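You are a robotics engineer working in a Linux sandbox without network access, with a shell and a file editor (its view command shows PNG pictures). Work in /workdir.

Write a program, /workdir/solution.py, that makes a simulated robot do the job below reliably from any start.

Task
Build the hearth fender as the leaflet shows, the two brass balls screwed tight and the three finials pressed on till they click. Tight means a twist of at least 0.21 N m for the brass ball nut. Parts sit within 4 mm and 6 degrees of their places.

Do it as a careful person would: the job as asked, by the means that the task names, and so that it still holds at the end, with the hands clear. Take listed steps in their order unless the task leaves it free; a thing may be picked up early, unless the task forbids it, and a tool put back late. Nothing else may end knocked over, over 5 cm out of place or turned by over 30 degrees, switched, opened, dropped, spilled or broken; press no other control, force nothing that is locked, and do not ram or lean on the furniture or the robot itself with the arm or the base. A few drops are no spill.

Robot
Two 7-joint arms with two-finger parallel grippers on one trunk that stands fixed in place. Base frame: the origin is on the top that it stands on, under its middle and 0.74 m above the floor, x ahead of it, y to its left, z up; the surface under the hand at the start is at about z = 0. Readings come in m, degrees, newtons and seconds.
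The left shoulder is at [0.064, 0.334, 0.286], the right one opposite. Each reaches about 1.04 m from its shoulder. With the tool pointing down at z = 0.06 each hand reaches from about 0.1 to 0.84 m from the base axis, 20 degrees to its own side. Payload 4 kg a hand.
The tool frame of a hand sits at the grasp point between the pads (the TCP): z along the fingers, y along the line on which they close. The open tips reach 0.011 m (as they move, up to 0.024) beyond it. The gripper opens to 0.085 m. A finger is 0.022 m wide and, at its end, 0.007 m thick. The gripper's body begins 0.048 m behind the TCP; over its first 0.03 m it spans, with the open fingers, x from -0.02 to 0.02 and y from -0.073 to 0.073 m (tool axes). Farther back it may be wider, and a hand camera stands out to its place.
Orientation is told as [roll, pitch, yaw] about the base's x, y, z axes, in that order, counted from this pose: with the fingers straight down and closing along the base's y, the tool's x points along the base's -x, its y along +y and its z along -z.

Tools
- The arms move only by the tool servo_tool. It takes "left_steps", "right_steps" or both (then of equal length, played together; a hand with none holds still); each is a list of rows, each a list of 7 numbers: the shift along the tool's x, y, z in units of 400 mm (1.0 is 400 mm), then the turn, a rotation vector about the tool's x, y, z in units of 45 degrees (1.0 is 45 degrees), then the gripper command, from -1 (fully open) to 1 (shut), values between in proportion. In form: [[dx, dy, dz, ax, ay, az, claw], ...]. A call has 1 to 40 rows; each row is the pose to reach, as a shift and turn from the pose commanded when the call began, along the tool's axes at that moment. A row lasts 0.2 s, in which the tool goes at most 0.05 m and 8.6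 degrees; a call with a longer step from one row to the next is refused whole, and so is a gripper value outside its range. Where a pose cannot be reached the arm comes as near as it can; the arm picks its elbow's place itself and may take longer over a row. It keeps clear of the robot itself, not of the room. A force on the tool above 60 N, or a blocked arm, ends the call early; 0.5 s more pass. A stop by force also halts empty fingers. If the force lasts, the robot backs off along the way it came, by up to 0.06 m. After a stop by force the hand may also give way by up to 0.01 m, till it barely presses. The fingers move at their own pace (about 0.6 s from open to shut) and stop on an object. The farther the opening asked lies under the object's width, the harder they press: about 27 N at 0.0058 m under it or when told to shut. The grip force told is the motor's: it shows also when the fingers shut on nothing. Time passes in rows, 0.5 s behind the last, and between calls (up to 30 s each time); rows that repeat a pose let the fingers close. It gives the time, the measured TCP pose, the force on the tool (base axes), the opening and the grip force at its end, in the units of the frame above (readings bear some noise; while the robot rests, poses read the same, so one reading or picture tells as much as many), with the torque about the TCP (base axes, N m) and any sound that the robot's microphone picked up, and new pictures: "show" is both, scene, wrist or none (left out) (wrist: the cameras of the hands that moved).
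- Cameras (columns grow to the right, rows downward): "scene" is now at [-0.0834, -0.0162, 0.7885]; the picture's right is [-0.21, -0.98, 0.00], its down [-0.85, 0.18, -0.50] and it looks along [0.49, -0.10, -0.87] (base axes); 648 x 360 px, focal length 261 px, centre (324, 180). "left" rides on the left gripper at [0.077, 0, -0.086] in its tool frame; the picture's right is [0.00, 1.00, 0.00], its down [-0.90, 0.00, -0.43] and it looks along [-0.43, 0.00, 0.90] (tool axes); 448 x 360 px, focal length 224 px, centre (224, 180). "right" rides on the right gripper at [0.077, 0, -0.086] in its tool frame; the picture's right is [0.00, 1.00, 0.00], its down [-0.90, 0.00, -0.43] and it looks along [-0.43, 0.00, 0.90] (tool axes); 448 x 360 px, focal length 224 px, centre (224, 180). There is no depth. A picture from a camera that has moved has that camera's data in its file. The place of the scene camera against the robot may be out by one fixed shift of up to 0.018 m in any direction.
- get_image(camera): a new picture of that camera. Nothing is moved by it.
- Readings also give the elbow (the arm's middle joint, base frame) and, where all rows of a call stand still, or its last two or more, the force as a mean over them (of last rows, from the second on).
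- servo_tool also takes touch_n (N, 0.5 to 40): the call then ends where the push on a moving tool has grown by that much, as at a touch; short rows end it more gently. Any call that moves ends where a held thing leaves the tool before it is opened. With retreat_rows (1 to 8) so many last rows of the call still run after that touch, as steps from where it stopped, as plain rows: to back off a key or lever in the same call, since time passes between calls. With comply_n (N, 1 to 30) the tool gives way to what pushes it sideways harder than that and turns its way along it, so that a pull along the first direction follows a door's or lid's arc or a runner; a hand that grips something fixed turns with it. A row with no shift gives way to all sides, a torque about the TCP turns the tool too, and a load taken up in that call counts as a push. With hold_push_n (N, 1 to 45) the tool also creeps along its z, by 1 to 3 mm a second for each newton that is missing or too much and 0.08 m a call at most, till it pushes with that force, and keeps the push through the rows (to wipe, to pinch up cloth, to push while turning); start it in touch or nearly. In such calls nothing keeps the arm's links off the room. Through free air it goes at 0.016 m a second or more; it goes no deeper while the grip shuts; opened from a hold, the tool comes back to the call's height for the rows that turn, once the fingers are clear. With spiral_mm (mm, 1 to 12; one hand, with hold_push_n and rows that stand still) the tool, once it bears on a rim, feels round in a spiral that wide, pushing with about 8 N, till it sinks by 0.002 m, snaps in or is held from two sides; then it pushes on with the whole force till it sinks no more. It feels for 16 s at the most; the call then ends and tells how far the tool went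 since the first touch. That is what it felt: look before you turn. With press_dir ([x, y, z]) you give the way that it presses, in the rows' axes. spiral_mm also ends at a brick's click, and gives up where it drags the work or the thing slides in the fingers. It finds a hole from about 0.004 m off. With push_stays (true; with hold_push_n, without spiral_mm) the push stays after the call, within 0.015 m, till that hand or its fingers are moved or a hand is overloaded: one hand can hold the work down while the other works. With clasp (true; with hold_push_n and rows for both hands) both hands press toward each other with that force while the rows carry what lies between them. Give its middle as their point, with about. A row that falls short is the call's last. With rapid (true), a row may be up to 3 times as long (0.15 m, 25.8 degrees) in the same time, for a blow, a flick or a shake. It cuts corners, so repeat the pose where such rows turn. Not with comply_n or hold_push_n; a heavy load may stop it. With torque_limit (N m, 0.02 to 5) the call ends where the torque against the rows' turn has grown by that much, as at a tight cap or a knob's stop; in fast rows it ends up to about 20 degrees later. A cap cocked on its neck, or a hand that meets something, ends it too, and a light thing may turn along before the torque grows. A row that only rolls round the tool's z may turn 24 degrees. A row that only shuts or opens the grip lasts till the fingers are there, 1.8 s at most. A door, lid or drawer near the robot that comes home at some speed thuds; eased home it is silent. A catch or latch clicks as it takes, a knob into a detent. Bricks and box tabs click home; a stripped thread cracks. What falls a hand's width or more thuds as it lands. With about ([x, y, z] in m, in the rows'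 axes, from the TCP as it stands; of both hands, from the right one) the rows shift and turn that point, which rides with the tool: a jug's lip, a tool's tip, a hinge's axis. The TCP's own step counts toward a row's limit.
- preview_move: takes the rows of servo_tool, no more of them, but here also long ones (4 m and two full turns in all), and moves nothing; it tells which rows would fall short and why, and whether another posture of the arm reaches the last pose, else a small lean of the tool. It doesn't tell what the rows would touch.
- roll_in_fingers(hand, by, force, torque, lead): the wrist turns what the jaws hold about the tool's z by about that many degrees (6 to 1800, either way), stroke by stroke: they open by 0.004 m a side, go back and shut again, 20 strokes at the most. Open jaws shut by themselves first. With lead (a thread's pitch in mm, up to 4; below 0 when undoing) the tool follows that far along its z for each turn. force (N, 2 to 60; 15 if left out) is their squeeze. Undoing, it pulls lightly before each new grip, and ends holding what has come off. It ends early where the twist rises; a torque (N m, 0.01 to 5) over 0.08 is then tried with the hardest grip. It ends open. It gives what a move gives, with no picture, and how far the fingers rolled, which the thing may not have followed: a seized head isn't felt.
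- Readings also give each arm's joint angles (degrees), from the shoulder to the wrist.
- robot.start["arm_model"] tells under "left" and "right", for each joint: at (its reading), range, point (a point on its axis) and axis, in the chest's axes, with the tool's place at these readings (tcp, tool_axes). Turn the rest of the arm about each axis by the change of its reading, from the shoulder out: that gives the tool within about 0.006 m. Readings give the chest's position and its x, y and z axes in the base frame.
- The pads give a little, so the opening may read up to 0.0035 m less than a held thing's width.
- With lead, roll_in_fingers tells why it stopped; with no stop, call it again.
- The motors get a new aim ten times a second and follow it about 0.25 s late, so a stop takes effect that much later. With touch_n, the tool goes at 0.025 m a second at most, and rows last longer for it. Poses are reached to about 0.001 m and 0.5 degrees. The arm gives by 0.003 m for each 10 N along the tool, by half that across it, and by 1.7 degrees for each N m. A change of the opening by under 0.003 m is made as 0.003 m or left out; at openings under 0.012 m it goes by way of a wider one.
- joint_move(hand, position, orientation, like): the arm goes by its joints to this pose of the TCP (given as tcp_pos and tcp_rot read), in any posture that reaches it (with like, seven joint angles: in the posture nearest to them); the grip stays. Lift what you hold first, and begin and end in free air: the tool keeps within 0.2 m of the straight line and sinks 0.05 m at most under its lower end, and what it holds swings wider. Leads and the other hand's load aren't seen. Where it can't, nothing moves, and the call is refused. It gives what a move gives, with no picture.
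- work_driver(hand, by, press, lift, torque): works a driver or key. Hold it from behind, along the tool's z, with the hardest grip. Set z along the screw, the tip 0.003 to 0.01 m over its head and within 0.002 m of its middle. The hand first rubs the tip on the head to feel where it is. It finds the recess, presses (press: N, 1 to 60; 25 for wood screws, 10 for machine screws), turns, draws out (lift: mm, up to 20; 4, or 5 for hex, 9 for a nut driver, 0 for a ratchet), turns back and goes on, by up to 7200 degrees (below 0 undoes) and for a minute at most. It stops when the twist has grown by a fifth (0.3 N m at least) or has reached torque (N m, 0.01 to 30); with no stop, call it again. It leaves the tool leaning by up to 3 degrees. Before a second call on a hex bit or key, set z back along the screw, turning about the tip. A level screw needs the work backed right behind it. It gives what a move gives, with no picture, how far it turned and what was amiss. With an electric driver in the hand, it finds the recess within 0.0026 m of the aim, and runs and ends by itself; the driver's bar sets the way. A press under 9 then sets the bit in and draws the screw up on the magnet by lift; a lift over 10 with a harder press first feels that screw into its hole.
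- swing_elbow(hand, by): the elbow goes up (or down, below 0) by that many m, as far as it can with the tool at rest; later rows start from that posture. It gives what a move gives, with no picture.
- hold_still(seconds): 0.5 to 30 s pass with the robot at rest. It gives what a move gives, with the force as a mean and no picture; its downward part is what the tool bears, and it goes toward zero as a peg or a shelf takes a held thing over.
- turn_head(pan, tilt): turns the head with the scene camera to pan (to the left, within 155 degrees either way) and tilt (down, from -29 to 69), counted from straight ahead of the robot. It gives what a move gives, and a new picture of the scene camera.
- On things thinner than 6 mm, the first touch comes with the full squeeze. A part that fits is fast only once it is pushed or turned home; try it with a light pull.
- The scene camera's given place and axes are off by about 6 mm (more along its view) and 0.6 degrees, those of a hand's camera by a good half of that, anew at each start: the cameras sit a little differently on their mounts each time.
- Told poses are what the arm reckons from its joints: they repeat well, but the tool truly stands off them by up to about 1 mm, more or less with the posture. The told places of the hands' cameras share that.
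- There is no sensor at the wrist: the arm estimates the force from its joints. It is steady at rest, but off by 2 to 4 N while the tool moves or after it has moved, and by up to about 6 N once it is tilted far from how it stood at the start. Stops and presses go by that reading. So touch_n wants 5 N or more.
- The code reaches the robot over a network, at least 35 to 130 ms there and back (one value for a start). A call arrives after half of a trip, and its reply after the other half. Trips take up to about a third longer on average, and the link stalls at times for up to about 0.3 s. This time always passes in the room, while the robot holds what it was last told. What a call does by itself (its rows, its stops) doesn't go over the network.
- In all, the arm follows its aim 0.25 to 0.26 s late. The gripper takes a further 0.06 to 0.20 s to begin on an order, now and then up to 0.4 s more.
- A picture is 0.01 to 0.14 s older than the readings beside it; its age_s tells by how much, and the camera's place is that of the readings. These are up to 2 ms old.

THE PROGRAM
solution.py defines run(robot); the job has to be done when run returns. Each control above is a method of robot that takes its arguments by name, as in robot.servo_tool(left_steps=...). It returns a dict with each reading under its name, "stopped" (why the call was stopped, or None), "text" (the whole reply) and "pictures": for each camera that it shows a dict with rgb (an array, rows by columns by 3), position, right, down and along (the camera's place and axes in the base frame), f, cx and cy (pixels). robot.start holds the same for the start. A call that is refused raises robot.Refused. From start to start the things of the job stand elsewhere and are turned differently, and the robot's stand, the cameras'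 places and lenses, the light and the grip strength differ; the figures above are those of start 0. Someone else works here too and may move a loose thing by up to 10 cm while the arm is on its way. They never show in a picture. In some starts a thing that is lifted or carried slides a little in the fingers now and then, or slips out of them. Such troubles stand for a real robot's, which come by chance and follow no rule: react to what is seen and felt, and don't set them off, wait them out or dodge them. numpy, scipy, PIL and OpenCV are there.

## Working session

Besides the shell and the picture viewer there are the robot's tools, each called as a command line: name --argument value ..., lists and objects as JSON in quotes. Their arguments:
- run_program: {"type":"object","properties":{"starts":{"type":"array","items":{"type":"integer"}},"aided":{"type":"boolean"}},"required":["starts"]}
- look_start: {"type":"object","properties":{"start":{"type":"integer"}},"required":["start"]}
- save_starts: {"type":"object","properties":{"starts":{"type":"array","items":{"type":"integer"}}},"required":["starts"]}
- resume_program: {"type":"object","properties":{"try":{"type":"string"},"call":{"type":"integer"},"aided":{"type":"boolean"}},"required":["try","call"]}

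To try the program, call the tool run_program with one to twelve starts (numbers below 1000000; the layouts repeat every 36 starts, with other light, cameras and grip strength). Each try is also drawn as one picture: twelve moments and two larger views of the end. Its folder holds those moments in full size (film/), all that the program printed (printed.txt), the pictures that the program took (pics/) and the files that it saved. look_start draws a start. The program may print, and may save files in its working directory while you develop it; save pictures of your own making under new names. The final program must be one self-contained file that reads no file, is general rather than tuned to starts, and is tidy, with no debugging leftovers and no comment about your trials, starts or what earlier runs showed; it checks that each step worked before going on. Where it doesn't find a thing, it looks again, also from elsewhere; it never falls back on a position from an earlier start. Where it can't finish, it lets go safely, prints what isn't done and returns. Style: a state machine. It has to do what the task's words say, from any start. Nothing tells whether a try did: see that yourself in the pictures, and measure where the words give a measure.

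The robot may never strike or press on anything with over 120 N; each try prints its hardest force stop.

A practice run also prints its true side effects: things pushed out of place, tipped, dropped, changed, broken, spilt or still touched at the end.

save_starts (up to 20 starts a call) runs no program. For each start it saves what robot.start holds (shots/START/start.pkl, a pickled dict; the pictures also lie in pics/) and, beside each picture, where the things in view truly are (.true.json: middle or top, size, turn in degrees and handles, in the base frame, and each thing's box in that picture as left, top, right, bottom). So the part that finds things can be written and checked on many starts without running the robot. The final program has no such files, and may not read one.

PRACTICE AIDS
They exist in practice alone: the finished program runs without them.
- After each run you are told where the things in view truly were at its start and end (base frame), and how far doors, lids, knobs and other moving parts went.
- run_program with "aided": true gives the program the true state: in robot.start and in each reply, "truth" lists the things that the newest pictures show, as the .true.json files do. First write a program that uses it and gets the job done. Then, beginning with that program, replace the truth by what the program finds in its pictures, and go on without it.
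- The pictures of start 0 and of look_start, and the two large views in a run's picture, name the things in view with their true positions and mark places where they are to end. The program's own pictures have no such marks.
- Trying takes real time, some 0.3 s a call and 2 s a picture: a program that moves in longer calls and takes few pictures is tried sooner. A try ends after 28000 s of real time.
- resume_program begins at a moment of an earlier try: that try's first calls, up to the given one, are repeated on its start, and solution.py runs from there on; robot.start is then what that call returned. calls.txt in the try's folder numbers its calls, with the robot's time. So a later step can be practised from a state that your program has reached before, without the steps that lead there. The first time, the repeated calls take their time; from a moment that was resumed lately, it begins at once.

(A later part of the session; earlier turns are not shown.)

```bash
cd /workdir && cat /tmp/w/mast.py; echo ------; cat /tmp/w/rt.py; echo -----; cat /tmp/w/fk.py; echo -----; cat dev/fake.py; echo ----; cat dev/snap.py; echo ---; cat dev/ed.py; ls runs; nproc; df -h /workdir | tail -1
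```

```text
import sys; sys.path[:0]=['/workdir/dev']
from snap import *
import core,collections,time
np.set_printoptions(precision=3,suppress=True,linewidth=150)
job=job_at('020_start121',-1); sc=job.scene
for a in job.arms: job.sight.park(a)
for t in sc.loose(): print(t.shape.name,t.middle,t.pose[:3,2])
part=sc.loose(RING)[0]
pts=sc.clutter.points; print('clutter near',(np.linalg.norm(pts-part.middle,axis=1)<0.08).sum())
for rm in (0.02,0.012,0.006):
  core.ROBOT_MARGIN=rm
  for margin in (3*MM,-2.5*MM):
    p=Planner(sc,job.arms,part,[],margin); st=p.station(part.pose,True); C=collections.Counter(); seen=set()
    for cost,hold,grip in st.grips:
        tool=st.pose@grip
        for arm in job.arms:
            room=p.rooms[arm]
            up=[shift(z=z)@tool for z in (0,0.012,0.028,0.05)]
            if room.around(hand_shape(round(hold.width/MM)).spheres,up).min()<=margin: C['hand',round(hold.width/MM)]+=1; continue
            r=st.reach(arm,tool,hold.width)
            C['ok' if r else 'arm/open',round(hold.width/MM),arm.side]+=1
            if r and (arm.side,hold.width) not in seen: seen.add((arm.side,hold.width)); print('   ',arm.side,hold.width,cost,r.cost,tool[:3,2],r.opening)
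    print(rm,margin,dict(C))
------
import sys; sys.path[:0]=['/workdir/dev']
from snap import *
import time
np.set_printoptions(precision=0,suppress=True,linewidth=150)
rng=np.random.default_rng(0); tot=bad=0; T=0; steps=0
for run in ('016_start59','016_start49','016_start69','016_start65'):
    job=job_at(run,2); sc=job.scene
    def put(a,q): job.link.robot.put(a.side,q); job.link.reply=job.link.robot.state
    for a in job.arms: put(a,a.parked)
    for arm in job.arms:
        room=Room(arm,sc.things,sc); G=[]
        for t in sc.loose():
            v=viewpoints(arm,room,t.middle,0.25,[],False,None,65)
            if v: G.append(v[rng.integers(min(len(v),8))][1])
        pairs=[(arm.parked,g) for g in G]+[(g,arm.parked) for g in G[::2]]+list(zip(G,G[1:])); n=0
        for a,b in pairs:
            put(arm,a); t=time.time(); r=arm.route(b,room,WIDE)
            if r is None: r=arm.route(b,room,NARROW)
            T+=time.time()-t; tot+=1; bad+=r is None; n+=r is None; steps+=0 if r is None else len(r)
        put(arm,arm.parked); print(run,arm.side,n,len(pairs))
print(bad,tot,'time %.0f steps %d'%(T,steps))
-----
import sys; sys.path[:0]=['/workdir/dev']
from snap import *
# run the state machine on the fake robot, with sight stubbed
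job=job_at(sys.argv[1],0); S=Sight
S.picture=lambda s,a:type('P',(),dict(pose=a.tool@CAMERA_MOUNT))()
S.fit_load=lambda *a:None; S.watch_fender=lambda *a:True; Scene.sits=lambda *a:True; S.look_around=lambda *a:None
import core; core.adjust=lambda *a,**k:None; core.likeness=lambda *a:(1,0); core.examine=lambda *a:1; core.orient=lambda *a:1
fk=job.link.robot; st=fk.servo_tool
def servo(**k):
    r=st(**k); m=job.move
    if m:
        r[m.arm.side+'_finger_gap']=max(r[m.arm.side+'_finger_gap'],m.hold.width)
        if k.get('touch_n') and m.arm.load and job.put:
            job.link.reply=r; h=job.height()-(RESTS_AT.get(m.part.shape,0) if m.slot else 0)
            if h<0: r[m.arm.side+'_tcp_pos'][2]-=h
        if k.get('hold_push_n'): r['text']='heard: snap'
    return r
fk.servo_tool=servo
def roll(**k):
    fk.state[k['hand']+'_tcp_pos'][2]-=0.0075; return dict(fk.state,text='torque asked')
fk.roll_in_fingers=roll
job.sight.park(job.arms[0]); job.sight.park(job.arms[1])
job.begin=job.choose; job.run(); print(fk.calls,fk.state['time'])
-----
"""Kinematic stand-in for the robot, for testing planners offline."""
import pickle,numpy as np
import core
from core import *
class Fake:
    class Refused(Exception): pass
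    def __init__(s,n):
        s.start=pickle.load(open(f'/workdir/shots/{n%36}/start.pkl','rb')); s.state=dict(s.start); s.state['stopped']=None; s.state['text']=''
        ch=pose(np.array(s.start["chest axes"]).T, s.start["chest position"])
        s.ch={k:Chain(s.start['arm_model'][k],ch) for k in('left','right')}; s.calls=0
    def put(s,side,q):
        t=s.ch[side].forward(q[None])[0][0]; s.state=dict(s.state)
        s.state[side+'_joint angles']=np.degrees(q).tolist(); s.state[side+'_tcp_pos']=t[:3,3].tolist()
        s.state[side+'_tcp_rot']=Rotation.from_matrix(t[:3,:3]@TOOL_DOWN).as_euler('xyz',degrees=True).tolist()
    def joint_move(s,hand,position,orientation,like):
        q=np.radians(like); s.state['time']+=1+np.abs(np.degrees(q)-s.state[hand+'_joint angles']).max()/30; s.put(hand,q); s.calls+=1; return s.state
    def servo_tool(s,left_steps=None,right_steps=None,**k):
        for side,rows in(('left',left_steps),('right',right_steps)):
            if not rows: continue
            q=np.radians(s.state[side+'_joint angles'])[None]; t0=s.ch[side].forward(q)[0][0]
            for r in rows:
                t=t0@pose(Rotation.from_rotvec(np.array(r[3:6])*np.pi/4).as_matrix(),np.array(r[:3])*0.4)
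                q,ok=s.ch[side].follow(q,t)
            s.put(side,q[0]); s.state[side+'_finger_gap']=max(0.012,(1-rows[-1][6])/2*FULL_GAP); s.state['time']+=0.5+0.2*len(rows)
        s.calls+=1; return s.state
    def roll_in_fingers(s,**k): return dict(s.state,text="twist")
    def turn_head(s,**k): return s.state
    def preview_move(s,**k): return dict(text='every row is in reach')
    def get_image(s,camera): return dict(pictures={camera:None})
----
"""A Job on the fake robot, restored from a snapshot."""
import os; os.environ['OPENBLAS_NUM_THREADS']='1'
import sys; sys.path[:0]=['/workdir/dev']
from recs import *
from fake import Fake
def job_at(run,k):
    R=Run(run,upto=12); s=R.snap(k); n=int(R.dir.split('start')[-1])
    job=Job(Fake(n)); scene=job.sight.scene=Scene(R.bench)
    scene.things=[Thing(SH[a],p) for a,p,_ in s['things']]
    for slot,i in zip(scene.slots,s['slots']): slot.part=None if i is None else scene.things[i]
    scene.clutter.keep(np.float64(s['clutter'])); job.sight.calibrated=True
    if scene.of(LEAFLET): scene.bench.keep_wall_behind(scene.of(LEAFLET)[0])
    return job
---
def sub(f,a,b):
    f='/workdir/src/'+f+'.py' if '/' not in f else f
    s=open(f).read(); assert s.count(a)==1,(f,a[:60],s.count(a)); open(f,'w').write(s.replace(a,b))
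def between(f,a,b,new):
    f='/workdir/src/'+f+'.py' if '/' not in f else f
    s=open(f).read(); i=s.index(a); j=s.index(b,i+1) if b else len(s); open(f,'w').write(s[:i]+new+s[j:])
003_start17
004_start0
005_start4
006_start3
006_start8
007_start34
008_start0
008_start13
008_start5
009_start17
009_start19
009_start21
009_start23
009_start26
009_start28
009_start29
009_start30
009_start32
009_start33
009_start6
009_start9
010_start0
011_start0
012_start0
013_start0
014_start0
015_start0
015_start1
015_start10
015_start11
015_start12
015_start2
015_start3
015_start4
015_start7
015_start8
016_start41
016_start42
016_start45
016_start49
016_start53
016_start57
016_start59
016_start64
016_start65
016_start66
016_start68
016_start69
017_start101
017_start105
017_start72
017_start74
017_start76
017_start79
017_start81
017_start83
017_start86
017_start88
017_start93
017_start95
018_start68
019_start68
020_start108
020_start113
020_start114
020_start116
020_start117
020_start121
020_start125
020_start129
020_start131
020_start136
020_start137
020_start141
2
/dev/vda        252G  6.0G   76G   8% /
```

```bash
cd /workdir && cat src/c1_pictures.py src/a_geometry.py; cat /tmp/w/pk.py
```

```text
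# ----------------------------------------------------------------------------- pictures

def lookup(image, uv, outside=0.0):
    """Values of an image at (column, row) places of any shape."""
    flat = np.nan_to_num(uv.reshape(-1, 2)).astype(np.float32)
    padded = np.resize(flat, (-(-max(len(flat), 1) // 512), 512, 2))
    values = cv2.remap(image, padded, None, cv2.INTER_LINEAR, borderValue=(outside,) * 4)
    return values.reshape(-1, *image.shape[2:])[:len(flat)].reshape(uv.shape[:-1] + image.shape[2:])


def ramp(values, low, high):
    return np.clip((values - low) / (high - low), 0, 1)


def painted(like, polygon):
    mask = np.zeros_like(like)
    return mask if polygon is None else cv2.fillConvexPoly(mask, np.int32(np.round(polygon * 8)), 1, shift=3)


def grown(mask, pixels):
    kernel = cv2.getStructuringElement(cv2.MORPH_ELLIPSE, (2 * abs(pixels) + 1,) * 2)
    return (cv2.dilate if pixels > 0 else cv2.erode)(mask, kernel)


class Camera:
    """What is learnt about one camera: how it sits off its told place, and the bench's colour in it."""

    def __init__(self):
        self.error = np.eye(4)
        self.samples = []

    def learn(self, picture):
        patch = np.stack(np.meshgrid(np.arange(0.08, 0.42, 0.008), np.arange(-0.3, 0.4, 0.008), 0), -1)
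        uv = picture.project(patch.reshape(-1, 3))
        colours = lookup(cv2.blur(np.float32(picture.rgb), (3, 3)), uv[picture.shows(uv)])
        self.samples.append(np.log(colours + 1.0))

    def bench_colour(self):
        logs = np.vstack(self.samples)
        warmth = logs[:, 0] - logs[:, 2]
        counts, edges = np.histogram(warmth, np.arange(-0.4, 1.2, 0.01))
        usual = edges[ndimage.gaussian_filter1d(counts.astype(float), 3).argmax()]
        near = logs[np.abs(warmth - usual) < 0.1]
        return np.exp(np.median(near - near.mean(1, keepdims=True), 0)).astype(np.float32)


class Picture:
    """A picture with its camera's pose, and the robot's own parts masked out."""

    def __init__(self, data, camera, robot_parts, bench=None):
        self.camera, self.rgb, self.focal = camera, np.array(data["rgb"], np.uint8), data["f"]
        self.centre = np.array([data["cx"], data["cy"]]) - 0.5
        axes = np.column_stack([data["right"], data["down"], data["along"]])
        self.told = pose(Rotation.from_matrix(axes).as_matrix(), data["position"])
        self.develop()
        self.clear = self.over_bench = np.ones(self.rgb.shape[:2], np.float32)
        self.clear = 1 - self.silhouette(robot_parts, 3)
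        if bench is not None:
            self.over_bench = self.silhouette([bench.top])
        self.clear[[0, 1, -2, -1]] = self.clear[:, [0, 1, -2, -1]] = 0

    def develop(self):
        """Take up the camera's newest calibration."""
        self.pose = self.told @ self.camera.error
        self.eye = self.pose[:3, 3]

    def local(self, points):
        return (points - self.eye) @ self.pose[:3, :3]

    def project(self, points):
        local = self.local(points)
        return np.where(local[..., 2:] > 0.01, self.centre + self.focal * local[..., :2]
                        / np.maximum(local[..., 2:], 0.01), -1e3)

    def rays(self, uv):
        return np.concatenate([(uv - self.centre) / self.focal, np.ones_like(uv[..., :1])], -1) @ self.pose[:3, :3].T

    def shows(self, uv):
        return lookup(self.clear, uv) > 0.99

    def polygon(self, points):
        """The convex outline of some points, cut off at the lens."""
        local = self.local(points)
        ahead, behind = local[local[:, 2] > 0.012], local[local[:, 2] <= 0.012]
        share = (ahead[:, None, 2:] - 0.012) / (ahead[:, None, 2:] - behind[:, 2:])
        local = np.vstack([ahead, (ahead[:, None] + share * (behind - ahead[:, None])).reshape(-1, 3)])
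        return cv2.convexHull(np.float32(self.centre + self.focal * local[:, :2] / local[:, 2:])) if len(local) else None

    def silhouette(self, things, grow=0):
        """The pixels that the things cover, grown or shrunk by some pixels."""
        mask = np.zeros(self.clear.shape, np.uint8)
        for thing in things:
            own = np.zeros_like(mask)
            for solid in thing.shape.solids:
                own |= painted(own, self.polygon(carry(thing.pose, solid.vertices)))
            for hole in thing.shape.holes:
                near, far = (self.polygon(carry(thing.pose, rim)) for rim in hole.faces)
                own &= 1 - painted(own, near) * painted(own, far)
            mask |= own
        return np.float32(grown(mask, grow))

    def colour(self):
        """Brightness, and the excess of red and of green over the bench's hue."""
        red, green, blue = (cv2.GaussianBlur(np.float32(self.rgb), (0, 0), 0.6)
                            / self.camera.bench_colour()).transpose(2, 0, 1)
        return np.dstack([(red + green + blue) / 3, red - blue, green - (red + blue) / 2])

    def usual(self, image, weight):
        """For each pixel the median of a three-channel image over a hand's width or two around it."""
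        small, share = (cv2.resize(layer, None, fx=1 / 8, fy=1 / 8, interpolation=cv2.INTER_AREA)
                        for layer in (image * weight[..., None], np.dstack([weight] * 3)))
        filled = cv2.GaussianBlur(small, (0, 0), 3) / (cv2.GaussianBlur(share, (0, 0), 3) + 1e-6)
        small = np.where(share > 0.5, small / (share + 1e-6), filled) * (1, 200, 200) + (0, 128, 128)
        small = cv2.medianBlur(small.clip(1, 255).astype(np.uint8), 2 * int(0.013 * self.focal / self.eye[2]) + 3)
        return cv2.resize(np.float32((small + (0.5, -127.5, -127.5)) / (1, 200, 200)), weight.shape[::-1])

    def tones(self):
        """For each pixel, how much it looks like iron (or anything grey), brass, pale wood or the bare bench."""
        light = self.colour[..., 0]
        warm, yellow = (self.colour[..., k] / (light + 5) for k in (1, 2))
        plain = ramp(warm, -0.2, -0.1) * ramp(-yellow, -0.12, -0.07) * self.clear * self.over_bench
        usual = self.usual(np.dstack([light, warm, yellow]), plain)
        pale, warm, yellow = np.log((light + 5) / (usual[..., 0] + 5)), warm - usual[..., 1], yellow - usual[..., 2]
        glare = ramp(cv2.blur(np.float32(self.rgb[..., 0]), (3, 3)), 235, 250)
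        gold = ramp(yellow, 0.08, 0.13)
        sheen = ramp(pale, 0.55, 0.75) * ramp(light, 190, 210) * ramp(-warm, 0.05, 0.15)    # on either metal
        iron = ramp(-warm - 0.12 * pale.clip(-1, 0) - 0.1 * glare, 0.11, 0.22) * ramp(-yellow, -0.06, -0.02)
        # A slim thing before pale wood takes on the wood's hue, but stays dark.
        reach = int(0.012 * self.focal / self.eye[2])
        ground = grown(grown(pale, reach), -reach)
        iron = np.maximum(iron, ramp(ground - pale, 0.4, 0.65) * ramp(ground, 0.1, 0.25) * (1 - gold))
        white = glare * ramp(pale, 0.25, 0.4) * ramp(np.float32(self.rgb[..., 1]), 235, 250)
        brass = np.max([gold, white, sheen], 0)
        wood = ramp(warm.clip(0, None) / 0.25 + pale.clip(0, None) / 0.45, 0.55, 0.9) * (1 - iron) * (1 - gold)
        wood = np.maximum(wood, glare * ramp(pale, 0.15, 0.3))
        tones = {"iron": np.minimum(iron, 1 - np.maximum(glare, sheen) / 2), "brass": brass, "wood": wood,
                 "bench": (1 - iron) * (1 - brass) * (1 - wood)}
        return {name: np.float32(image) for name, image in tones.items()}
"""Builds the hearth fender of the leaflet with two arms.

The program is a state machine (class Job). It finds the parts by fitting models of them to its
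pictures, plans its grips and paths against these models, and checks each step by feel and sight.
All lengths are in metres, all poses are 4 x 4 matrices in the base frame.
"""
import contextlib
import functools
import heapq
import itertools
import warnings

import cv2
import numpy as np
from scipy import ndimage
from scipy.spatial import cKDTree
from scipy.spatial.transform import Rotation

warnings.filterwarnings("ignore", "Gimbal lock")

MM = 0.001
EX, EY, EZ = np.eye(3)


class Setback(Exception):
    """A step did not work as planned; the state machine looks again and repeats it."""


# ----------------------------------------------------------------------------- poses

def unit(v):
    v = np.asarray(v, float)
    return v / np.maximum(np.linalg.norm(v, axis=-1, keepdims=True), 1e-12)


def pose(rotation=np.eye(3), position=(0, 0, 0)):
    result = np.eye(4)
    result[:3, :3], result[:3, 3] = rotation, position
    return result


def shift(x=0.0, y=0.0, z=0.0):
    return pose(position=(x, y, z))


def turn(axis, degrees):
    return pose(Rotation.from_rotvec(np.radians(degrees) * unit(axis)).as_matrix())


def inverse(t):
    return pose(t[:3, :3].T, -t[:3, :3].T @ t[:3, 3])


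def carry(t, points):
    """Points moved by a pose, or by each of a stack of poses."""
    points = np.asarray(points, float)
    if t.ndim == 2:
        return points @ t[:3, :3].T + t[:3, 3]
    return points @ t[:, :3, :3].transpose(0, 2, 1) + t[:, None, :3, 3]


def aimed(z, x, position=(0, 0, 0)):
    """The pose with this z axis whose x axis is as near to x as can be."""
    z = unit(z)
    y = unit(np.cross(z, x))
    return pose(np.column_stack([np.cross(y, z), y, z]), position)


def heading(degrees):
    return np.array([np.cos(np.radians(degrees)), np.sin(np.radians(degrees)), 0.0])


def angle(u, v):
    return np.degrees(np.arccos(np.clip(np.sum(unit(u) * unit(v), axis=-1), -1, 1)))


def rotvec(rotation):
    return Rotation.from_matrix(rotation).as_rotvec()


def apart(a, b):
    """Distance and angle (degrees) between two poses."""
    return (np.linalg.norm(a[:3, 3] - b[:3, 3]),
            np.degrees(np.linalg.norm(rotvec(a[:3, :3].T @ b[:3, :3]))))


def between(a, b, share):
    spin = Rotation.from_rotvec(share * rotvec(a[:3, :3].T @ b[:3, :3])).as_matrix()
    return pose(a[:3, :3] @ spin, a[:3, 3] + share * (b[:3, 3] - a[:3, 3]))


def line(a, b, step, swing=8.0):
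    """Poses from a (left out) to b, no more than step and swing degrees apart."""
    distance, degrees = apart(a, b)
    count = max(1, int(np.ceil(max(distance / step, degrees / swing))))
    return [between(a, b, k / count) for k in range(1, count + 1)]
import sys; sys.path[:0]=['/workdir/dev']
from snap import *
np.set_printoptions(precision=3,suppress=True,linewidth=150)
for run in sys.argv[1:]:
  job=job_at(run,0); sc=job.scene; print(run,sc.bench.axes[1],sc.bench.low,sc.bench.high)
  arm=job.arms[1]; room=job.sight.room(arm,True,arm.other.q)
  for q in (arm.q,PARKED,HOVERING):
    t,p,a=arm.chain.forward(q[None]); print('  ',np.degrees(q).round(),p[0,3],p[0,5],t[0,:3,3],arm.link_clearance(q[None],room),room.around(arm.spheres()[0],t))
```

```bash
cd /workdir && cat src/c2_fitting.py; cat dev/build.py
```

```text
# ----------------------------------------------------------------------------- fitting shapes to pictures

def freedom(x, y, z, roll, pitch, yaw):
    """How far a pose may be off along and about three axes, given in mm and degrees."""
    return np.append(np.array([x, y, z]) * MM, np.radians([roll, pitch, yaw]))


ON_BENCH, ANY_WAY = freedom(20, 20, 0.02, 0.02, 0.02, 20), freedom(20, 20, 15, 15, 15, 20)
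IN_HOLE, CAMERA_PLAY = freedom(2, 2, 0.3, 1, 1, 1), freedom(4, 4, 4, 0.5, 0.5, 0.5)
BLUR, SHAPE_ERROR = 0.4, 0.3 * MM      # by so many pixels and so much an outline may be off on all sides


def within(polygon, uv):
    """Which places lie in a convex polygon."""
    sides = np.roll(polygon, -1, 0) - polygon
    offsets = uv[:, None] - polygon
    turns = sides[:, 0] * offsets[..., 1] - sides[:, 1] * offsets[..., 0]
    return (turns >= 0).all(1) | (turns <= 0).all(1)


class Outline:
    """Points on the edges of a thing that a picture should show, with their outward normals in it."""

    def __init__(self, thing, picture, screens, most=350):
        self.thing, self.picture = thing, picture
        shape, ends, inward, owner, on_hull = thing.shape, [], [], [], []
        openings = []

        def add(points, pairs, sign, index, hull):
            for pair in pairs:
                ends.append(points[list(pair)])
                inward.append((*points.mean(0), sign))
                owner.append(index)
                on_hull.append(hull)

        for index, solid in enumerate(shape.solids):
            points = carry(thing.pose, solid.vertices)
            if picture.local(points)[:, 2].min() > 0.015:
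                hull = cv2.convexHull(np.float32(picture.project(points)), returnPoints=False).ravel()
                pairs = list(zip(hull, np.roll(hull, -1)))
                add(points, pairs, 1, index, True)
                taken = {frozenset(pair) for pair in pairs}
                add(points, [pair for pair in solid.creases if frozenset(pair) not in taken], 1, -1, False)
        for solid in shape.holes + shape.pits:
            rims = sorted((carry(thing.pose, face) for face in solid.faces),
                          key=lambda rim: np.linalg.norm(rim.mean(0) - picture.eye))
            if picture.local(np.vstack(rims))[:, 2].min() > 0.015:
                pairs = [(k - 1, k) for k in range(len(rims[0]))]
                add(rims[0], pairs, -1, 0, solid in shape.holes)
                if solid in shape.holes:
                    add(rims[1], pairs, -1, -2, True)
                    openings.append([picture.project(rim) for rim in rims])
        self.points, self.normals, self.outer = np.zeros((0, 3)), np.zeros((0, 2)), np.zeros(0, bool)
        if ends:
            self.sample(np.array(ends), np.array(inward), np.array(owner), np.array(on_hull), openings, screens, most)

    def sample(self, ends, inward, owner, on_hull, openings, screens, most):
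        picture, thing = self.picture, self.thing
        uv, depth = picture.project(ends), picture.local(ends)[..., 2]
        lengths = np.linalg.norm(uv[:, 1] - uv[:, 0], axis=1) + 1e-9
        total = np.cumsum(lengths)
        marks = np.arange(0.3, total[-1], max(1.5, total[-1] / (4 * most)))
        edge = np.searchsorted(total, marks)
        share = (1 - (total[edge] - marks) / lengths[edge])[:, None]
        place = uv[edge, 0] + share * (uv[edge, 1] - uv[edge, 0])
        share = share * depth[edge, :1] / (share * depth[edge, :1] + (1 - share) * depth[edge, 1:])
        points = ends[edge, 0] + share * (ends[edge, 1] - ends[edge, 0])
        normals = unit((uv[edge, 1] - uv[edge, 0])[:, ::-1] * (1, -1))
        away = np.sum(normals * (place - picture.project(inward[edge, :3])), 1)
        normals *= (np.where(away < 0, -1, 1) * inward[edge, 3])[:, None]
        owner, beyond = owner[edge], place + 1.3 * normals
        through = np.zeros(len(place), bool)
        for near, far in openings:
            through |= within(near, beyond) & within(far, beyond)
        outer = on_hull[edge] & ((lookup(picture.silhouette([thing]), beyond + 0.5 * normals) < 0.5) | through)
        own = Obstacles([thing]).hides(picture.eye, points)
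        own[owner.clip(0, None), np.arange(len(owner))] &= owner == -1
        joint = np.array([s.round for s in thing.shape.solids])[owner.clip(0, None)] & (inward[edge, 3] > 0)
        keep = outer | ~(own.any(0) | (owner == -2) | joint)
        wanted = max(1, (keep & outer).sum())
        keep &= picture.shows(place)
        keep[keep] = ~screens.hides(picture.eye, points[keep], MM).any(0)
        self.in_sight = (keep & outer).sum() / wanted
        keep = np.flatnonzero(keep)[::1 + int(keep.sum() / (1.5 * most))]
        self.points, self.normals, self.outer = carry(inverse(thing.pose), points[keep]), normals[keep], outer[keep]
        self.rims = (owner[keep, None] == np.unique(owner[keep])) & self.outer[:, None]

    def profiles(self, offsets):
        """Along each normal: how strong an edge is there, and whether it parts the thing's tone from another."""
        picture = self.picture
        uv = picture.project(carry(self.thing.pose, self.points))[:, None] + offsets[:, None] * self.normals[:, None]
        step = 0.75 * self.normals[:, None]
        before, after = lookup(picture.colour, uv - step), lookup(picture.colour, uv + step)
        light = (before + after)[..., 0].mean(1, keepdims=True) / 2 + 12
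        strength = np.linalg.norm((after - before) * (1, 2, 4), axis=-1) / light * picture.shows(uv)
        inner, outer = (lookup(picture.tones[self.thing.shape.tone], uv + k * step) for k in (-2, 2))
        if self.thing.shape.tone == "iron":
            inner = np.maximum(inner, 0.6 * ramp((after - before)[..., 0] / light, 0.12, 0.3))
        return strength, inner, outer

    def match(self, window):
        """For each point how far along its normal the best edge lies, and that edge's weight."""
        offsets = np.linspace(-2, 2, 17 + 8 * int(window / 3)) * window
        strength, inner, outer = self.profiles(offsets)
        kind = np.where(self.outer[:, None], 0.3 + 0.7 * inner * (1 - outer), 0.3)
        peak = (strength[:, 1:-1] >= strength[:, :-2]) & (strength[:, 1:-1] >= strength[:, 2:])
        worth = (kind * strength / (strength + 0.15))[:, 1:-1] * peak
        best = (worth * np.exp(-0.5 * (offsets[1:-1] / window) ** 2)).argmax(1)
        rows = np.arange(len(best))
        left, middle, right = (strength[rows, best + k] for k in range(3))
        fine = np.clip(0.5 * (right - left) / (2 * middle - left - right + 1e-9), -0.5, 0.5)
        return offsets[best + 1] + fine * (offsets[1] - offsets[0]), worth[rows, best] ** 1.5

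    def slopes(self, frame):
        """How the points move along their normals when the thing shifts and turns in this frame."""
        picture, points = self.picture, carry(self.thing.pose, self.points)
        local = picture.local(points)
        sideways = np.sum(self.normals * local[:, :2], 1) / local[:, 2]
        push = np.column_stack([self.normals, -sideways]) * picture.focal / local[:, 2:]
        push = push @ picture.pose[:3, :3].T @ frame[:3, :3]
        return np.hstack([push, np.cross(carry(inverse(frame), points), push)])


def nudge(step):
    return pose(Rotation.from_rotvec(step[3:]).as_matrix(), step[:3])


def unspun(at, like):
    """The pose of a round part, turned about its own axis to be as near as can be to another pose."""
    return aimed(at[:3, 2], like[:3, 0] + np.cross(np.cross(like[:3, 2], at[:3, 2]), like[:3, 0]), at[:3, 3])


def adjust(things, pictures, play, slop, others=(), frame=None, cameras=()):
    """Move some things as one body, and the given cameras, till the edges in the pictures agree.

    play is the freedom in the frame; slop is how far off the edges are looked for.
    """
    frame = shift(*np.mean([t.middle for t in things], 0)) if frame is None else frame
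    starts, errors = [t.pose for t in things], [c.error for c in cameras]
    screens = [Obstacles([o for o in (*things, *others) if o is not t]) for t in things]
    spread_ = np.concatenate([play] + [CAMERA_PLAY] * len(cameras))
    state, normal = np.zeros(len(spread_)), np.diag(spread_ ** -2.0)
    for stage in (1, 0.5, 0.25, 0):
        outlines = [Outline(t, p, s) for p in pictures for t, s in zip(things, screens)]
        for _ in range(3):
            normal, gradient = np.diag(spread_ ** -2.0), -state / spread_ ** 2
            for outline in (o for o in outlines if len(o.points)):
                picture = outline.picture
                scale = picture.focal / np.linalg.norm(outline.thing.middle - picture.eye)
                window = max(1.1, stage * slop * scale)
                miss, weight = outline.match(window)
                weight = weight / (1 + (miss / (0.6 * window)) ** 2) / (0.5 + 0.2 * window) ** 2
                slopes = np.hstack([outline.slopes(frame @ shift(*state[:3]))]
                                   + [-outline.slopes(picture.pose) * (c is picture.camera) for c in cameras])
                # Each solid may look a little fatter or thinner than it is; that tells nothing of its distance.
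                rims = outline.rims * weight[:, None]
                pulls = slopes.T @ rims / (rims.sum(0) + (BLUR ** 2 + (SHAPE_ERROR * scale) ** 2) ** -1)
                normal += slopes.T @ (weight[:, None] * slopes) - pulls @ rims.T @ slopes
                gradient += slopes.T @ (weight * miss) - pulls @ rims.T @ miss
            state = state + np.linalg.solve(normal, gradient)
            for thing, start in zip(things, starts):
                thing.pose = frame @ nudge(state[:6]) @ inverse(frame) @ start
            for k, (camera, error) in enumerate(zip(cameras, errors)):
                camera.error = error @ nudge(state[6 * k + 6:6 * k + 12])
            for picture in pictures:
                picture.develop()
    if len(things) == 1 and things[0].shape in ROUND:
        things[0].pose = unspun(things[0].pose, starts[0])


def agreement(thing, pictures, others=()):
    """The share of a thing's outline that the pictures bear out, and how many whole outlines they hold."""
    others = [o for o in others if o is not thing]
    screens, good, seen = Obstacles(others), 0.0, 0.0
    for picture in pictures:
        outline = Outline(thing, picture, screens)
        if outline.outer.sum() < 6:
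            continue
        points = carry(thing.pose, outline.points)
        scale = max(1.0, 0.8 * MM * picture.focal / np.linalg.norm(thing.middle - picture.eye))
        strength, inner, outer = outline.profiles(np.linspace(-1, 1, 5) * scale)
        beyond = picture.project(points) + 2 * scale * outline.normals
        alike = [o for o in others if o.shape.tone == thing.shape.tone]
        blind = (lookup(picture.silhouette(alike, 1), beyond) > 0.5) | ~picture.shows(beyond)
        if thing.shape.tone == "iron":
            blind |= lookup(picture.over_bench, beyond) < 0.5
        parted = ramp((inner - outer).max(1), 0.15, 0.55)
        edged = ramp(strength.max(1), 0.08, 0.2) * inner.max(1)
        weight = np.where(blind, 0.2, 1) * outline.outer * outline.in_sight / outline.outer.sum()
        good += np.sum(weight * np.where(blind, edged, parted))
        seen += weight.sum()
    return good / (seen + 0.02), seen


def support(things, picture, others=()):
    """How well edges in a picture lie under the things' edges, from 0 to 1."""
    outlines = [Outline(t, picture, Obstacles([o for o in (*things, *others) if o is not t])) for t in things]
    matches = [outline.match(1.1) for outline in outlines if len(outline.points)]
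    worth = np.concatenate([np.zeros(0)] + [ramp(weight, 0, 0.08) / (1 + miss ** 2) for miss, weight in matches])
    return worth.sum() / (len(worth) + 10)


def telling(thing, picture, others):
    """The pixels whose tone tells whether the thing is there."""
    alike = picture.silhouette([o for o in others if o.shape.tone == thing.shape.tone], 2)
    before = picture.silhouette([o for o in others if o.top > thing.top], 1)
    return picture.clear * (1 - alike) * (1 - before) * (picture.over_bench if thing.shape.tone == "iron" else 1)


def gain(thing, pictures, others):
    """By how many pixels the thing's tone outweighs all others in its silhouette."""
    return sum(np.vdot(2 * p.tones[thing.shape.tone] - 1, p.silhouette([thing]) * telling(thing, p, others))
               for p in pictures)


def pixel_sums(thing, picture, others):
    """Sums of the thing's tone and of pixels, within its silhouette and in a band around it."""
    tone, usable, body = picture.tones[thing.shape.tone], telling(thing, picture, others), picture.silhouette([thing])
    width = int(9 * MM * picture.focal / np.linalg.norm(thing.middle - picture.eye))
    inner, band = grown(body, -1) * usable, (grown(body, 2 + width) - grown(body, 1)) * usable
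    return np.array([np.vdot(tone, inner), inner.sum(), np.vdot(tone, band), band.sum()])


def likeness(thing, pictures, others=()):
    """How far the thing's tone fills its silhouette and keeps out of its surroundings."""
    others = [o for o in others if o is not thing]
    filled, inner, spilt, band = sum(pixel_sums(thing, p, others) for p in pictures) + np.array([0, 10, 0, 10])
    return filled / inner, spilt / band
import glob,sys
parts=[open(f).read().rstrip()+'\n' for f in sorted(glob.glob('/workdir/src/*.py'))]
text='\n\n'.join(parts)
open('/workdir/dev/core.py','w').write(text)
for extra in sys.argv[1:]: text+='\n\n'+open(extra).read()
open('/workdir/solution.py','w').write(text)
```

```bash
cd /workdir && cat src/c3_search.py
```

```text
# ----------------------------------------------------------------------------- searching the bench

CELL = 3 * MM
SURE = 0.55         # the score from which a part counts as found
LEVELS = np.array([4, 12, 22, 34, 43, 56, 76, 100, 128, 160, 190]) * MM


def plan_view(picture, image, corner, size, height, cell=CELL):
    """An image of the picture as it falls on a grid at this height; rows go with y, columns with x."""
    plane = np.column_stack([cell * EX, cell * EY, np.append(corner, height) - picture.eye])
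    lens = np.array([[picture.focal, 0, picture.centre[0]], [0, picture.focal, picture.centre[1]], [0, 0, 1]])
    return cv2.warpPerspective(image, lens @ picture.pose[:3, :3].T @ plane, tuple(map(int, size)),
                               flags=cv2.INTER_LINEAR | cv2.WARP_INVERSE_MAP)


def steepness(picture):
    """For each pixel the sine of its ray's dip; zero where the robot is in the way."""
    rows, columns = picture.clear.shape
    uv = np.stack(np.meshgrid(np.arange(columns), np.arange(rows)), -1)
    return np.float32((-unit(picture.rays(uv))[..., 2]).clip(0, None) * picture.clear)


class Bench:
    """The bench top: a rectangle under the robot that is warmer in hue than the floor and the walls."""
    LENGTH, WIDTH, STEP = 2.075, 0.82, 0.008

    def __init__(self, pictures):
        places, slopes = (np.vstack(rows) for rows in zip(*map(self.edges, pictures)))
        across = max((heading(degrees) for degrees in np.arange(0, 180, 0.4)),
                     key=lambda way: self.borders(places, slopes, way, self.WIDTH)[0])
        self.axes = np.array([np.cross(across, EZ), across])
        sides = self.borders(places, slopes, across, self.WIDTH)[1]
        inside = np.abs(places @ across[:2] - sides.mean()) < self.WIDTH / 2
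        ends = self.borders(places[inside], slopes[inside], self.axes[0], self.LENGTH)[1]
        self.low, self.high = np.column_stack([ends, sides])
        frame = aimed(EZ, self.axes[0])
        bounds = np.column_stack([self.low + 0.02, self.high - 0.02]) / MM
        self.top = Thing(Shape("bench", "bench", [box(*bounds, (-20, 0))]), frame)
        wall = Shape("wall with window", None, [box((-1600, 1600), (22, 400), (-700, 1600)),
                                                box((200 - self.LENGTH / 2 / MM, self.LENGTH / 2 / MM - 200),
                                                    (-8, 400), (90, 1600))])
        self.walls = [Thing(wall, frame @ shift(ends.mean(), side) @ turn(EZ, 180 * (side < 0)))
                      for side in sides if abs(side) > 0.2]

    def edges(self, picture):
        """Places at the bench's height where the hue changes, and toward where it gets warmer."""
        corner, size = np.array([-0.5, -1.8]), (300, 450)
        logs = np.log(cv2.GaussianBlur(np.float32(picture.rgb), (0, 0), 1) + 4)
        warmth, seen = (plan_view(picture, image, corner, size, 0, self.STEP)
                        for image in (logs[..., 0] - logs[..., 2], np.float32(steepness(picture) > 0.38)))
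        slopes = np.dstack(np.gradient(cv2.GaussianBlur(warmth, (0, 0), 1))[::-1])
        strength = np.linalg.norm(slopes, axis=-1)
        rows, columns = np.nonzero((grown(seen, -4) > 0.99) & (strength > 0.008))
        return corner + self.STEP * np.column_stack([columns, rows]), (slopes / (strength[..., None] + 0.03))[rows, columns]

    def borders(self, places, slopes, way, span):
        """The best pair of edges across a way, span apart and on both sides of the robot; first its score."""
        count = int(2.2 / self.STEP)
        bins = np.round(places @ way[:2] / self.STEP).astype(int).clip(-count, count) + count
        weights = slopes @ way[:2] * (unit(slopes) @ way[:2]) ** 6
        profile = ndimage.gaussian_filter1d(np.bincount(bins, weights, 2 * count + 1), 1)
        low, high = np.arange(-count, 0)[:, None], np.arange(1, count + 1)
        scores = np.sqrt(profile[low + count].clip(2, None)) + np.sqrt((-profile[high + count]).clip(2, None))
        scores -= ((high - low) * self.STEP / span - 1) ** 2 / 0.025 ** 2
        row, column = np.unravel_index(scores.argmax(), scores.shape)
        return scores.max(), self.STEP * np.array([low[row, 0], high[column]])

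    def contains(self, points, margin=0.0):
        places = points @ self.axes.T
        return ((places > self.low + margin) & (places < self.high - margin)).all(-1)

    def keep_wall_behind(self, leaflet):
        """Till a leaflet shows where the wall is, one is taken to be on each side that is not the robot's."""
        self.walls = [min(self.walls, key=lambda wall: abs(carry(inverse(wall.pose), leaflet.middle)[1]))]


def rested(shape, rotation, rise=0.0):
    """The pose in which a shape, turned so, touches the bench with its middle over the origin."""
    at = rotation @ shift(*-shape.middle)
    return shift(z=rise - carry(at, shape.vertices)[:, 2].min()) @ at


def rests(shape):
    """The poses in which a shape stays on the bench."""
    tilts = {RING: (90, 0), NUT: (0, 70), FINIAL: (89, 0), POST: (0, 87.3), TWISTED: (0, 90), KNUCKLED: (95.2, 0)}
    return [rested(shape, turn(EY, tilt)) for tilt in tilts.get(shape, [0])]


def nearest_rest(thing):
    """The resting pose that is nearest to a thing's own, and how far its farthest corner is from there."""
    shape, axis, options = thing.shape, thing.pose[:3, 2], []
    for rest in rests(shape):
        tilt = angle(rest[:3, 2], EZ if axis[2] >= 0 or shape not in (RING, BRASS) else -EZ)
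        at = (shift(*thing.middle[:2], carry(rest, shape.middle)[2])
              @ turn(np.cross(EZ, axis) + 1e-9 * EX, tilt - angle(axis, EZ)) @ shift(*-thing.middle) @ thing.pose)
        options.append((at, np.linalg.norm(carry(at - thing.pose, shape.vertices), axis=1).max()))
    return min(options, key=lambda option: option[1])


def odd_rests(shape):
    """Poses of a shape that lies on other things, or has fallen."""
    long_ = shape in BARS + RAILS
    lying = turn(EY, 0 if shape in RAILS else 90)
    poses = [rested(shape, turn(EY, tilt) @ lying, rise * MM)
             for tilt in ((0, 14, -14, 30, -30) if long_ else (0, 25, -25)) for rise in (0, 12, 26, 42)]
    return poses + [rested(shape, turn(EX, roll)) for roll in (90, 180) if shape in RAILS]


def scattered(points, count):
    """So many of the points, spread evenly."""
    chosen, gaps = [], np.full(len(points), np.inf)
    for _ in range(min(count, len(points))):
        chosen.append(gaps.argmax())
        gaps = np.minimum(gaps, np.linalg.norm(points - points[chosen[-1]], axis=1))
    return points[chosen]


def stencil(shape, rest):
    """Points of the search levels that lie in a resting shape, and points close around it."""
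    if shape is LEAFLET:
        shape = Shape("foot", None, [box((-210, 210), (0, 193), (0, 8))])
    corners = carry(rest, shape.vertices)
    low, high = corners.min(0), corners.max(0)
    step = max(1.5 * MM, np.sqrt(np.prod((high - low)[:2])) / 50)
    levels = LEVELS[(LEVELS > low[2]) & (LEVELS < high[2])]
    levels = levels if len(levels) else LEVELS[[np.abs(LEVELS - (low[2] + high[2]) / 2).argmin()]]
    grid = np.stack(np.meshgrid(*(np.arange(a - 0.012, b + 0.012, step) for a, b in zip(low[:2], high[:2])), levels), -1)
    grid = grid.reshape(-1, 3)
    depth = shape.distance(carry(inverse(rest), grid))
    return scattered(grid[depth < depth.min().clip(-3 * MM, None) + 1.8 * MM], 150), scattered(grid[np.abs(depth - 6 * MM) < 3 * MM], 150)


class Field:
    """How much each place over a part of the bench has a tone that no known thing accounts for."""

    def __init__(self, tone, pictures, known, bench, low, high):
        self.corner = np.asarray(low[:2]) - 0.15
        size = ((np.asarray(high[:2]) + 0.15 - self.corner) / CELL).astype(int)
        sums = np.zeros((len(LEVELS), size[1], size[0], 2), np.float32)
        for picture in pictures:
            weight = ramp(steepness(picture), 0.35, 1) ** 2 / np.float32(picture.eye[2]) * picture.over_bench
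            weight *= 1 - picture.silhouette([t for t in known if t.shape.tone == tone], 2)
            image = np.dstack([picture.tones[tone] * weight, weight])
            for level, height in enumerate(LEVELS[LEVELS < picture.eye[2] - 0.05]):
                sums[level] += plan_view(picture, image, self.corner, size, height)
        self.values = (sums[..., 0] + 0.08) / (sums[..., 1] + 0.3)
        places = self.corner + CELL * np.stack(np.meshgrid(*map(np.arange, size)), -1)
        self.wanted = ((places > low[:2]) & (places < high[:2])).all(-1)
        self.wanted &= bench.contains(np.dstack([places, 0 * places[..., :1]]))

    def means(self, points, cells, yaws):
        """For each cell and yaw the tone's mean over the points, turned by that yaw and put on that cell."""
        field = self.values
        turned = np.round(points @ spins(EZ, yaws).transpose(0, 2, 1) / CELL).astype(np.int32)
        levels = np.abs(points[:, 2:] - LEVELS).argmin(1)
        offsets = (levels * field.shape[1] + turned[..., 1]) * field.shape[2] + turned[..., 0]
        return np.stack([field.take(cells[:, None] + row, mode="clip").mean(1) for row in offsets], 1)

    def proposals(self, shape, rest, count):
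        """The likeliest poses of a resting shape, each with its score."""
        inside, outside = stencil(shape, rest)
        anchor = inside[np.linalg.norm(inside - inside.mean(0), axis=1).argmin()]
        inside, outside = inside - anchor * (1, 1, 0), outside - anchor * (1, 1, 0)
        radius = np.linalg.norm(inside[:, :2], axis=1).max()
        notch = min(2.5 * CELL / radius, 0.5)
        likely = (self.values[np.abs(LEVELS - anchor[2]).argmin()] > 0.4) & self.wanted
        likely &= ndimage.distance_transform_cdt(likely) * CELL < radius + 0.01
        likely[::2, ::2] = likely[1::2, 1::2] = False
        cells, yaws, width = np.flatnonzero(likely), np.arange(0, 2 * np.pi, notch), likely.shape[1]

        def scores(points, cells, yaws):
            return (self.means(inside[:points], cells, yaws)
                    - self.means(outside[:points], cells, yaws))

        cells = cells[np.argsort(-scores(14, cells, yaws).max(1))[:1500]]
        table, found = scores(60, cells, yaws), []
        around = (np.arange(-3, 4)[:, None] * width + np.arange(-3, 4)).ravel()
        while len(found) < count and table.size and table.max() > 0.12:
            row, column = np.unravel_index(table.argmax(), table.shape)
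            near, fine = cells[row] + around, yaws[column] + np.linspace(-notch, notch, 5)
            close = scores(150, near, fine)
            k, j = np.unravel_index(close.argmax(), close.shape)
            place = self.corner + CELL * np.array([near[k] % width, near[k] // width])
            found.append((close.max(), shift(*place) @ turn(EZ, np.degrees(fine[j])) @ shift(*-anchor[:2]) @ rest))
            gaps = np.hypot(cells % width - cells[row] % width, cells // width - cells[row] // width) * CELL
            table[gaps < max(0.012, 0.35 * radius)] = 0
        return found


def best_views(thing, pictures, count):
    """The pictures that show the most of a thing from nearest."""
    corners = carry(thing.pose, thing.shape.vertices)
    worth = [p.shows(p.project(corners)).mean() ** 2 / np.linalg.norm(thing.middle - p.eye) for p in pictures]
    return [pictures[k] for k in np.argsort(worth)[::-1][:count] if worth[k] > 0.15]


def overlaps(thing, others):
    """Whether a good part of a thing would lie in another one."""
    core = carry(thing.pose, filling(thing.shape))
    return any(np.mean(o.shape.distance(carry(inverse(o.pose), core)) < MM) > 0.25 for o in others
               if np.linalg.norm(o.middle - thing.middle) < 0.3)


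@functools.cache
def filling(shape):
    spheres = shape.spheres[shape.spheres[:, 3] > 0]
    points = (spheres[:, None, :3] + 0.7 * spheres[:, None, 3:] * np.vstack([np.eye(3), -np.eye(3)])).reshape(-1, 3)
    return scattered(points[shape.distance(points) < 0], 40)


def judge(thing, pictures, known):
    """How well the pictures bear a thing out, from 0 to 1. A long part among things of its tone has its edges left."""
    outline, seen = agreement(thing, pictures, known)
    filled, spilt = likeness(thing, pictures, known)
    score = outline * ramp(filled - (1 if thing.shape is LEAFLET else 2) * spilt, -0.4, 0.8)
    if thing.shape in BARS + RAILS and score < 0.7 < filled:
        edges = np.mean([support([thing], picture, known) for picture in pictures[:3]])
        score = max(score, min(0.7, 2 * edges - 0.7))
    return score * min(1, 0.6 + seen / 2)


def lookalikes(thing):
    """The thing's pose, and those that are easily taken for it."""
    shape, axis = thing.shape, thing.pose[:3, 2]
    if shape is RING or abs(axis[2]) > 0.7 and shape is not LEAFLET:
        return [thing.pose]
    pivot = EZ - axis[2] * axis * (shape in BARS and abs(axis[2]) > 0.12)
    centres = [thing.middle] + [carry(thing.pose, KNUCKLE * EZ)] * (shape is KNUCKLED)
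    end_for_end = [shift(*centre) @ turn(pivot, 180) @ shift(*-centre) @ thing.pose for centre in centres]
    behind_a_bar = [thing.pose @ shift(y=0.02)] * (shape is LEAFLET)
    return [thing.pose, *end_for_end, *behind_a_bar]


def gap(thing, others):
    """The free room around a thing."""
    spheres = thing.shape.spheres
    return Obstacles(others).clearance(carry(thing.pose[None], spheres[:, :3]), spheres[:, 3])[0]


def examine(thing, views, known, slop=7 * MM):
    """Fit and score a thing. A part is taken to rest on the bench unless another pose is clearly better."""
    shape, others, ways = thing.shape, [t for t in known if t is not thing], []

    def fitted(start, play):
        fit = Thing(shape, start)
        adjust([fit], views, play, slop, others)
        fit.score = judge(fit, views, others)
        return fit

    for start in lookalikes(thing) if views else ():
        rest, distance = nearest_rest(Thing(shape, start))
        fits = [fitted(rest, ON_BENCH)] if distance < 12 * MM or shape not in PARTS else []
        if shape in PARTS and (not fits or 0.1 < fits[0].score < 0.93 or distance > MM):
            fits.append(fitted(start, ANY_WAY))
            fits[-1].score -= 0.03 if gap(fits[-1], others) < 6 * MM else 0.15
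            rest, distance = nearest_rest(fits[-1])
            if distance < 8 * MM:
                fits.append(fitted(rest, ON_BENCH))
        ways.append(max(fits, key=lambda fit: fit.score))
    ways = [way for way in ways if way.score >= max(w.score for w in ways) - 0.15 * (shape in BARS)]
    best = max(ways, key=lambda way: gain(way, views, others)) if len(ways) > 1 else next(iter(ways), None)
    thing.score, thing.pose = (best.score, best.pose) if best else (0, thing.pose)
    if shape in BARS and thing.score > SURE / 2:
        evidence = kind_evidence(thing, views, others)
        thing.score -= 0.3 * ramp(max(evidence.values()) - evidence[shape], 0, 0.03)
    return thing.score


def discover(shape, count, field, pictures, known, doubt, least):
    """Up to so many things of this shape that are not yet known, the surest first."""
    tried, found = [], []

    def accept(score):
        for thing in sorted(tried, key=lambda t: -t.score):
            if thing.score > score and len(found) < count and not overlaps(thing, known + found):
                found.append(thing)

    for poses in (rests, odd_rests)[:1 + (shape in PARTS)]:
        if len(found) < count:
            proposals = [(contrast - doubt(Thing(shape, at)), Thing(shape, at))
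                         for rest in poses(shape) for contrast, at in field.proposals(shape, rest, 2 * count + 6)]
            things = (thing for _, thing in sorted(proposals, key=lambda p: -p[0]) if not overlaps(thing, known + found))
            for thing in itertools.islice(things, 3 * count + 8):
                examine(thing, best_views(thing, pictures, 5), known + found)
                thing.score -= doubt(thing)
                tried.append(thing)
                accept(0.88)
                if len(found) == count:
                    break
            accept(0.72)
    accept(least)
    return found


@functools.cache
def tumbles(shape):
    """The poses in which a nut or a finial may have come to rest; the first is upright."""
    tilts = range(70, 181, 10) if shape is NUT else (90, 105, 120)
    turns = [turn(EZ, yaw) @ turn(EY, tilt) for tilt in tilts for yaw in range(0, 360, 10)]
    return np.array([rested(shape, rotation) for rotation in (np.eye(4), *turns)])


def blob_misfits(part, poses, picture, others):
    """By how many mm a small part's blob differs in form from its outline in each pose; None if it is not whole."""
    frame = aimed(part.middle - picture.eye, picture.pose[:3, 0], part.middle)
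    steps = np.arange(-100, 101) * 0.35 * MM
    plane = np.stack(np.meshgrid(steps, steps, 0), -1)[:, :, 0]
    uv = picture.project(carry(frame, plane))
    usable = picture.clear * (1 - picture.silhouette([o for o in others if o.shape.tone == part.shape.tone], 2))
    blobs = ndimage.label(ndimage.binary_fill_holes(lookup(picture.tones[part.shape.tone] * usable, uv) > 0.5))[0]
    blob = blobs == blobs[100, 100]
    if (not blobs[100, 100] or lookup(usable, uv[ndimage.binary_dilation(blob, iterations=3)]).min() < 0.5
            or Obstacles(others).hides(picture.eye, carry(frame, plane[blob][::20]), 2 * MM).any()):
        return None
    ways = np.array([heading(degrees) for degrees in range(0, 360, 10)])
    corners = carry(inverse(frame) @ poses, part.shape.vertices)
    corners /= 1 + corners[..., 2:] / np.linalg.norm(part.middle - picture.eye)
    excess = ((corners @ ways.T).max(1) - (plane[blob] @ ways.T).max(0)) / MM
    size_and_place = np.column_stack([np.ones(len(ways)), ways[:, :2]])
    return (excess - excess @ size_and_place @ np.linalg.pinv(size_and_place)).std(1)


def orient(part, views, others):
    """Find how a nut or a finial is tilted, from views of its sides. Tells the score of that pose."""
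    shape, lowest = part.shape, carry(part.pose, part.shape.vertices)[:, 2].min()
    poses = shift(*part.middle[:2], lowest * (lowest > 7 * MM)) @ tumbles(shape)
    misfits = [m for m in (blob_misfits(part, poses, view, others) for view in views) if m is not None]
    if len(misfits) > 1:
        part.pose = poses[(np.mean(misfits, 0) * np.where(np.arange(len(poses)), 1, 0.75)).argmin()]
    elif shape is NUT:
        part.pose = poses[0]
    swing = 0.02 if part.pose[2, 2] > 0.99 else 4 if shape is NUT else 20
    fits = [Thing(shape, start) for start in (lookalikes(part) if shape is FINIAL else [part.pose])]
    for fit in fits:
        adjust([fit], views, freedom(10, 10, 3 if lowest > 7 * MM else 0.1, swing, swing, swing), 7 * MM, others)
        fit.score = judge(fit, views, others)
    best = max(fits, key=lambda fit: fit.score)
    rest, distance = nearest_rest(best)
    part.pose, part.score = rest if distance < 2.5 * MM else best.pose, best.score
    return part.score


def kind_evidence(bar, pictures, others):
    """For each kind of bar, how much better than a twisted one it explains the pictures of this bar."""
    sums = {shape: sum(pixel_sums(Thing(shape, bar.pose), p, others) for p in pictures) for shape in BARS}
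    filled, inner, spilt, band = sums[TWISTED] + (0, 10, 0, 10)
    limit = 0.55 * filled / inner + 0.45 * spilt / band
    return {shape: (s[0] - sums[TWISTED][0] - limit * (s[1] - sums[TWISTED][1])) / inner for shape, s in sums.items()}


def kind_of(thing, pictures, others):
    """The thing's shape, unless it is a bar that is clearly of another kind."""
    evidence = kind_evidence(thing, pictures, others) if thing.shape in BARS else {thing.shape: 0}
    return max(evidence, key=lambda shape: evidence[shape] + 0.02 * (shape is thing.shape))


def side_views(rack, pictures):
    """The best of the pictures in which the bars in the block stand apart."""
    row = Thing(RACK, shift(z=0.09) @ rack.pose)
    pictures = [p for p in pictures if abs(unit(p.eye - row.middle) @ rack.pose[:3, 1]) > 0.25]
    return [p for p in best_views(row, pictures, 4) if p.shows(p.project(row.middle))]


def bars_in_rack(rack, missing, views, known):
    """The missing bars that stand in the holes of the block."""
    bars = [Thing(TWISTED, rack.pose @ shift(x * MM, 0, RACK_FLOOR)) for x in RACK_PLACES]
    evidence, found = {}, []
    for bar in bars:
        others = [t for t in known + bars if t not in (rack, bar)]
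        adjust([bar], views, IN_HOLE, 4 * MM, others + [rack], bar.pose)
        bar.score = np.subtract(*likeness(bar, views, others))
        evidence[bar] = kind_evidence(bar, views, others)
    bars = sorted((bar for bar in bars if bar.score > 0.27), key=lambda bar: -bar.score)
    for shape, least in ((KNUCKLED, 0.04), (POST, 0.0), (TWISTED, 0.0)):
        likely = [bar for bar in bars if bar not in found and evidence[bar][shape] >= least]
        for bar in sorted(likely, key=lambda bar: -evidence[bar][shape])[:missing[shape]]:
            bar.shape = shape
            found.append(bar)
    return found


class Clutter:
    """Points of whatever stands on the bench that no known thing accounts for."""
    HEIGHTS = np.append(np.arange(5, 60, 6), np.arange(68, 170, 14)) * MM

    def __init__(self, pictures=(), known=()):
        corner, size = np.array([-0.2, -1.0]), (470, 640)
        sums = np.zeros((len(self.HEIGHTS), size[1], size[0], 2), np.float32)
        for picture in pictures:
            weight = ramp(steepness(picture), 0.45, 0.6) * picture.over_bench * (1 - picture.silhouette(known, 2))
            bare = np.float32(picture.tones["bench"] > 0.5)
            image = np.dstack([(1 - bare) * weight, grown(bare, -1) * weight])
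            for level, height in enumerate(self.HEIGHTS[self.HEIGHTS < picture.eye[2] - 0.04]):
                sums[level] += plan_view(picture, image, corner, size, height)
        taken = (sums[..., 0] > 1.4) & (sums[..., 1] < 0.4 + 0.12 * sums[..., 0])
        labels, count = ndimage.label(taken)
        standing = np.isin(np.arange(count + 1), labels[0]) & (np.bincount(labels.ravel()) > 12)
        level, row, column = np.nonzero(taken & standing[labels])
        self.keep(np.column_stack([corner + CELL * np.column_stack([column, row]), self.HEIGHTS[level]]))
        self.leave_out(known)

    def keep(self, points):
        self.points, self.tree = points, cKDTree(points)

    def leave_out(self, things):
        stays = np.ones(len(self.points), bool)
        for thing in things:
            near = np.flatnonzero(np.linalg.norm(self.points - thing.middle, axis=1) < 0.3)
            stays[near] &= thing.shape.distance(carry(inverse(thing.pose), self.points[near])) > 4 * MM
        self.keep(self.points[stays])

    def carve(self, pictures):
        """Drop the points through which two of the pictures show the bench."""
        bare = sum(lookup(grown(np.float32(p.tones["bench"] > 0.5) * p.over_bench * p.clear, -1), p.project(self.points))
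                   for p in pictures)
        self.keep(self.points[bare < 1.5])

    def clearance(self, centres, radii, most=0.04):
        """For each stack of spheres the free room around it, up to most."""
        radii = np.broadcast_to(radii, centres.shape[:2])
        low, gaps = centres[..., 2] - radii < self.HEIGHTS[-1] + most, np.full(radii.shape, most)
        gaps[low] = self.tree.query(centres[low], distance_upper_bound=most + radii.max())[0] - radii[low]
        return gaps.min(1).clip(None, most)
```

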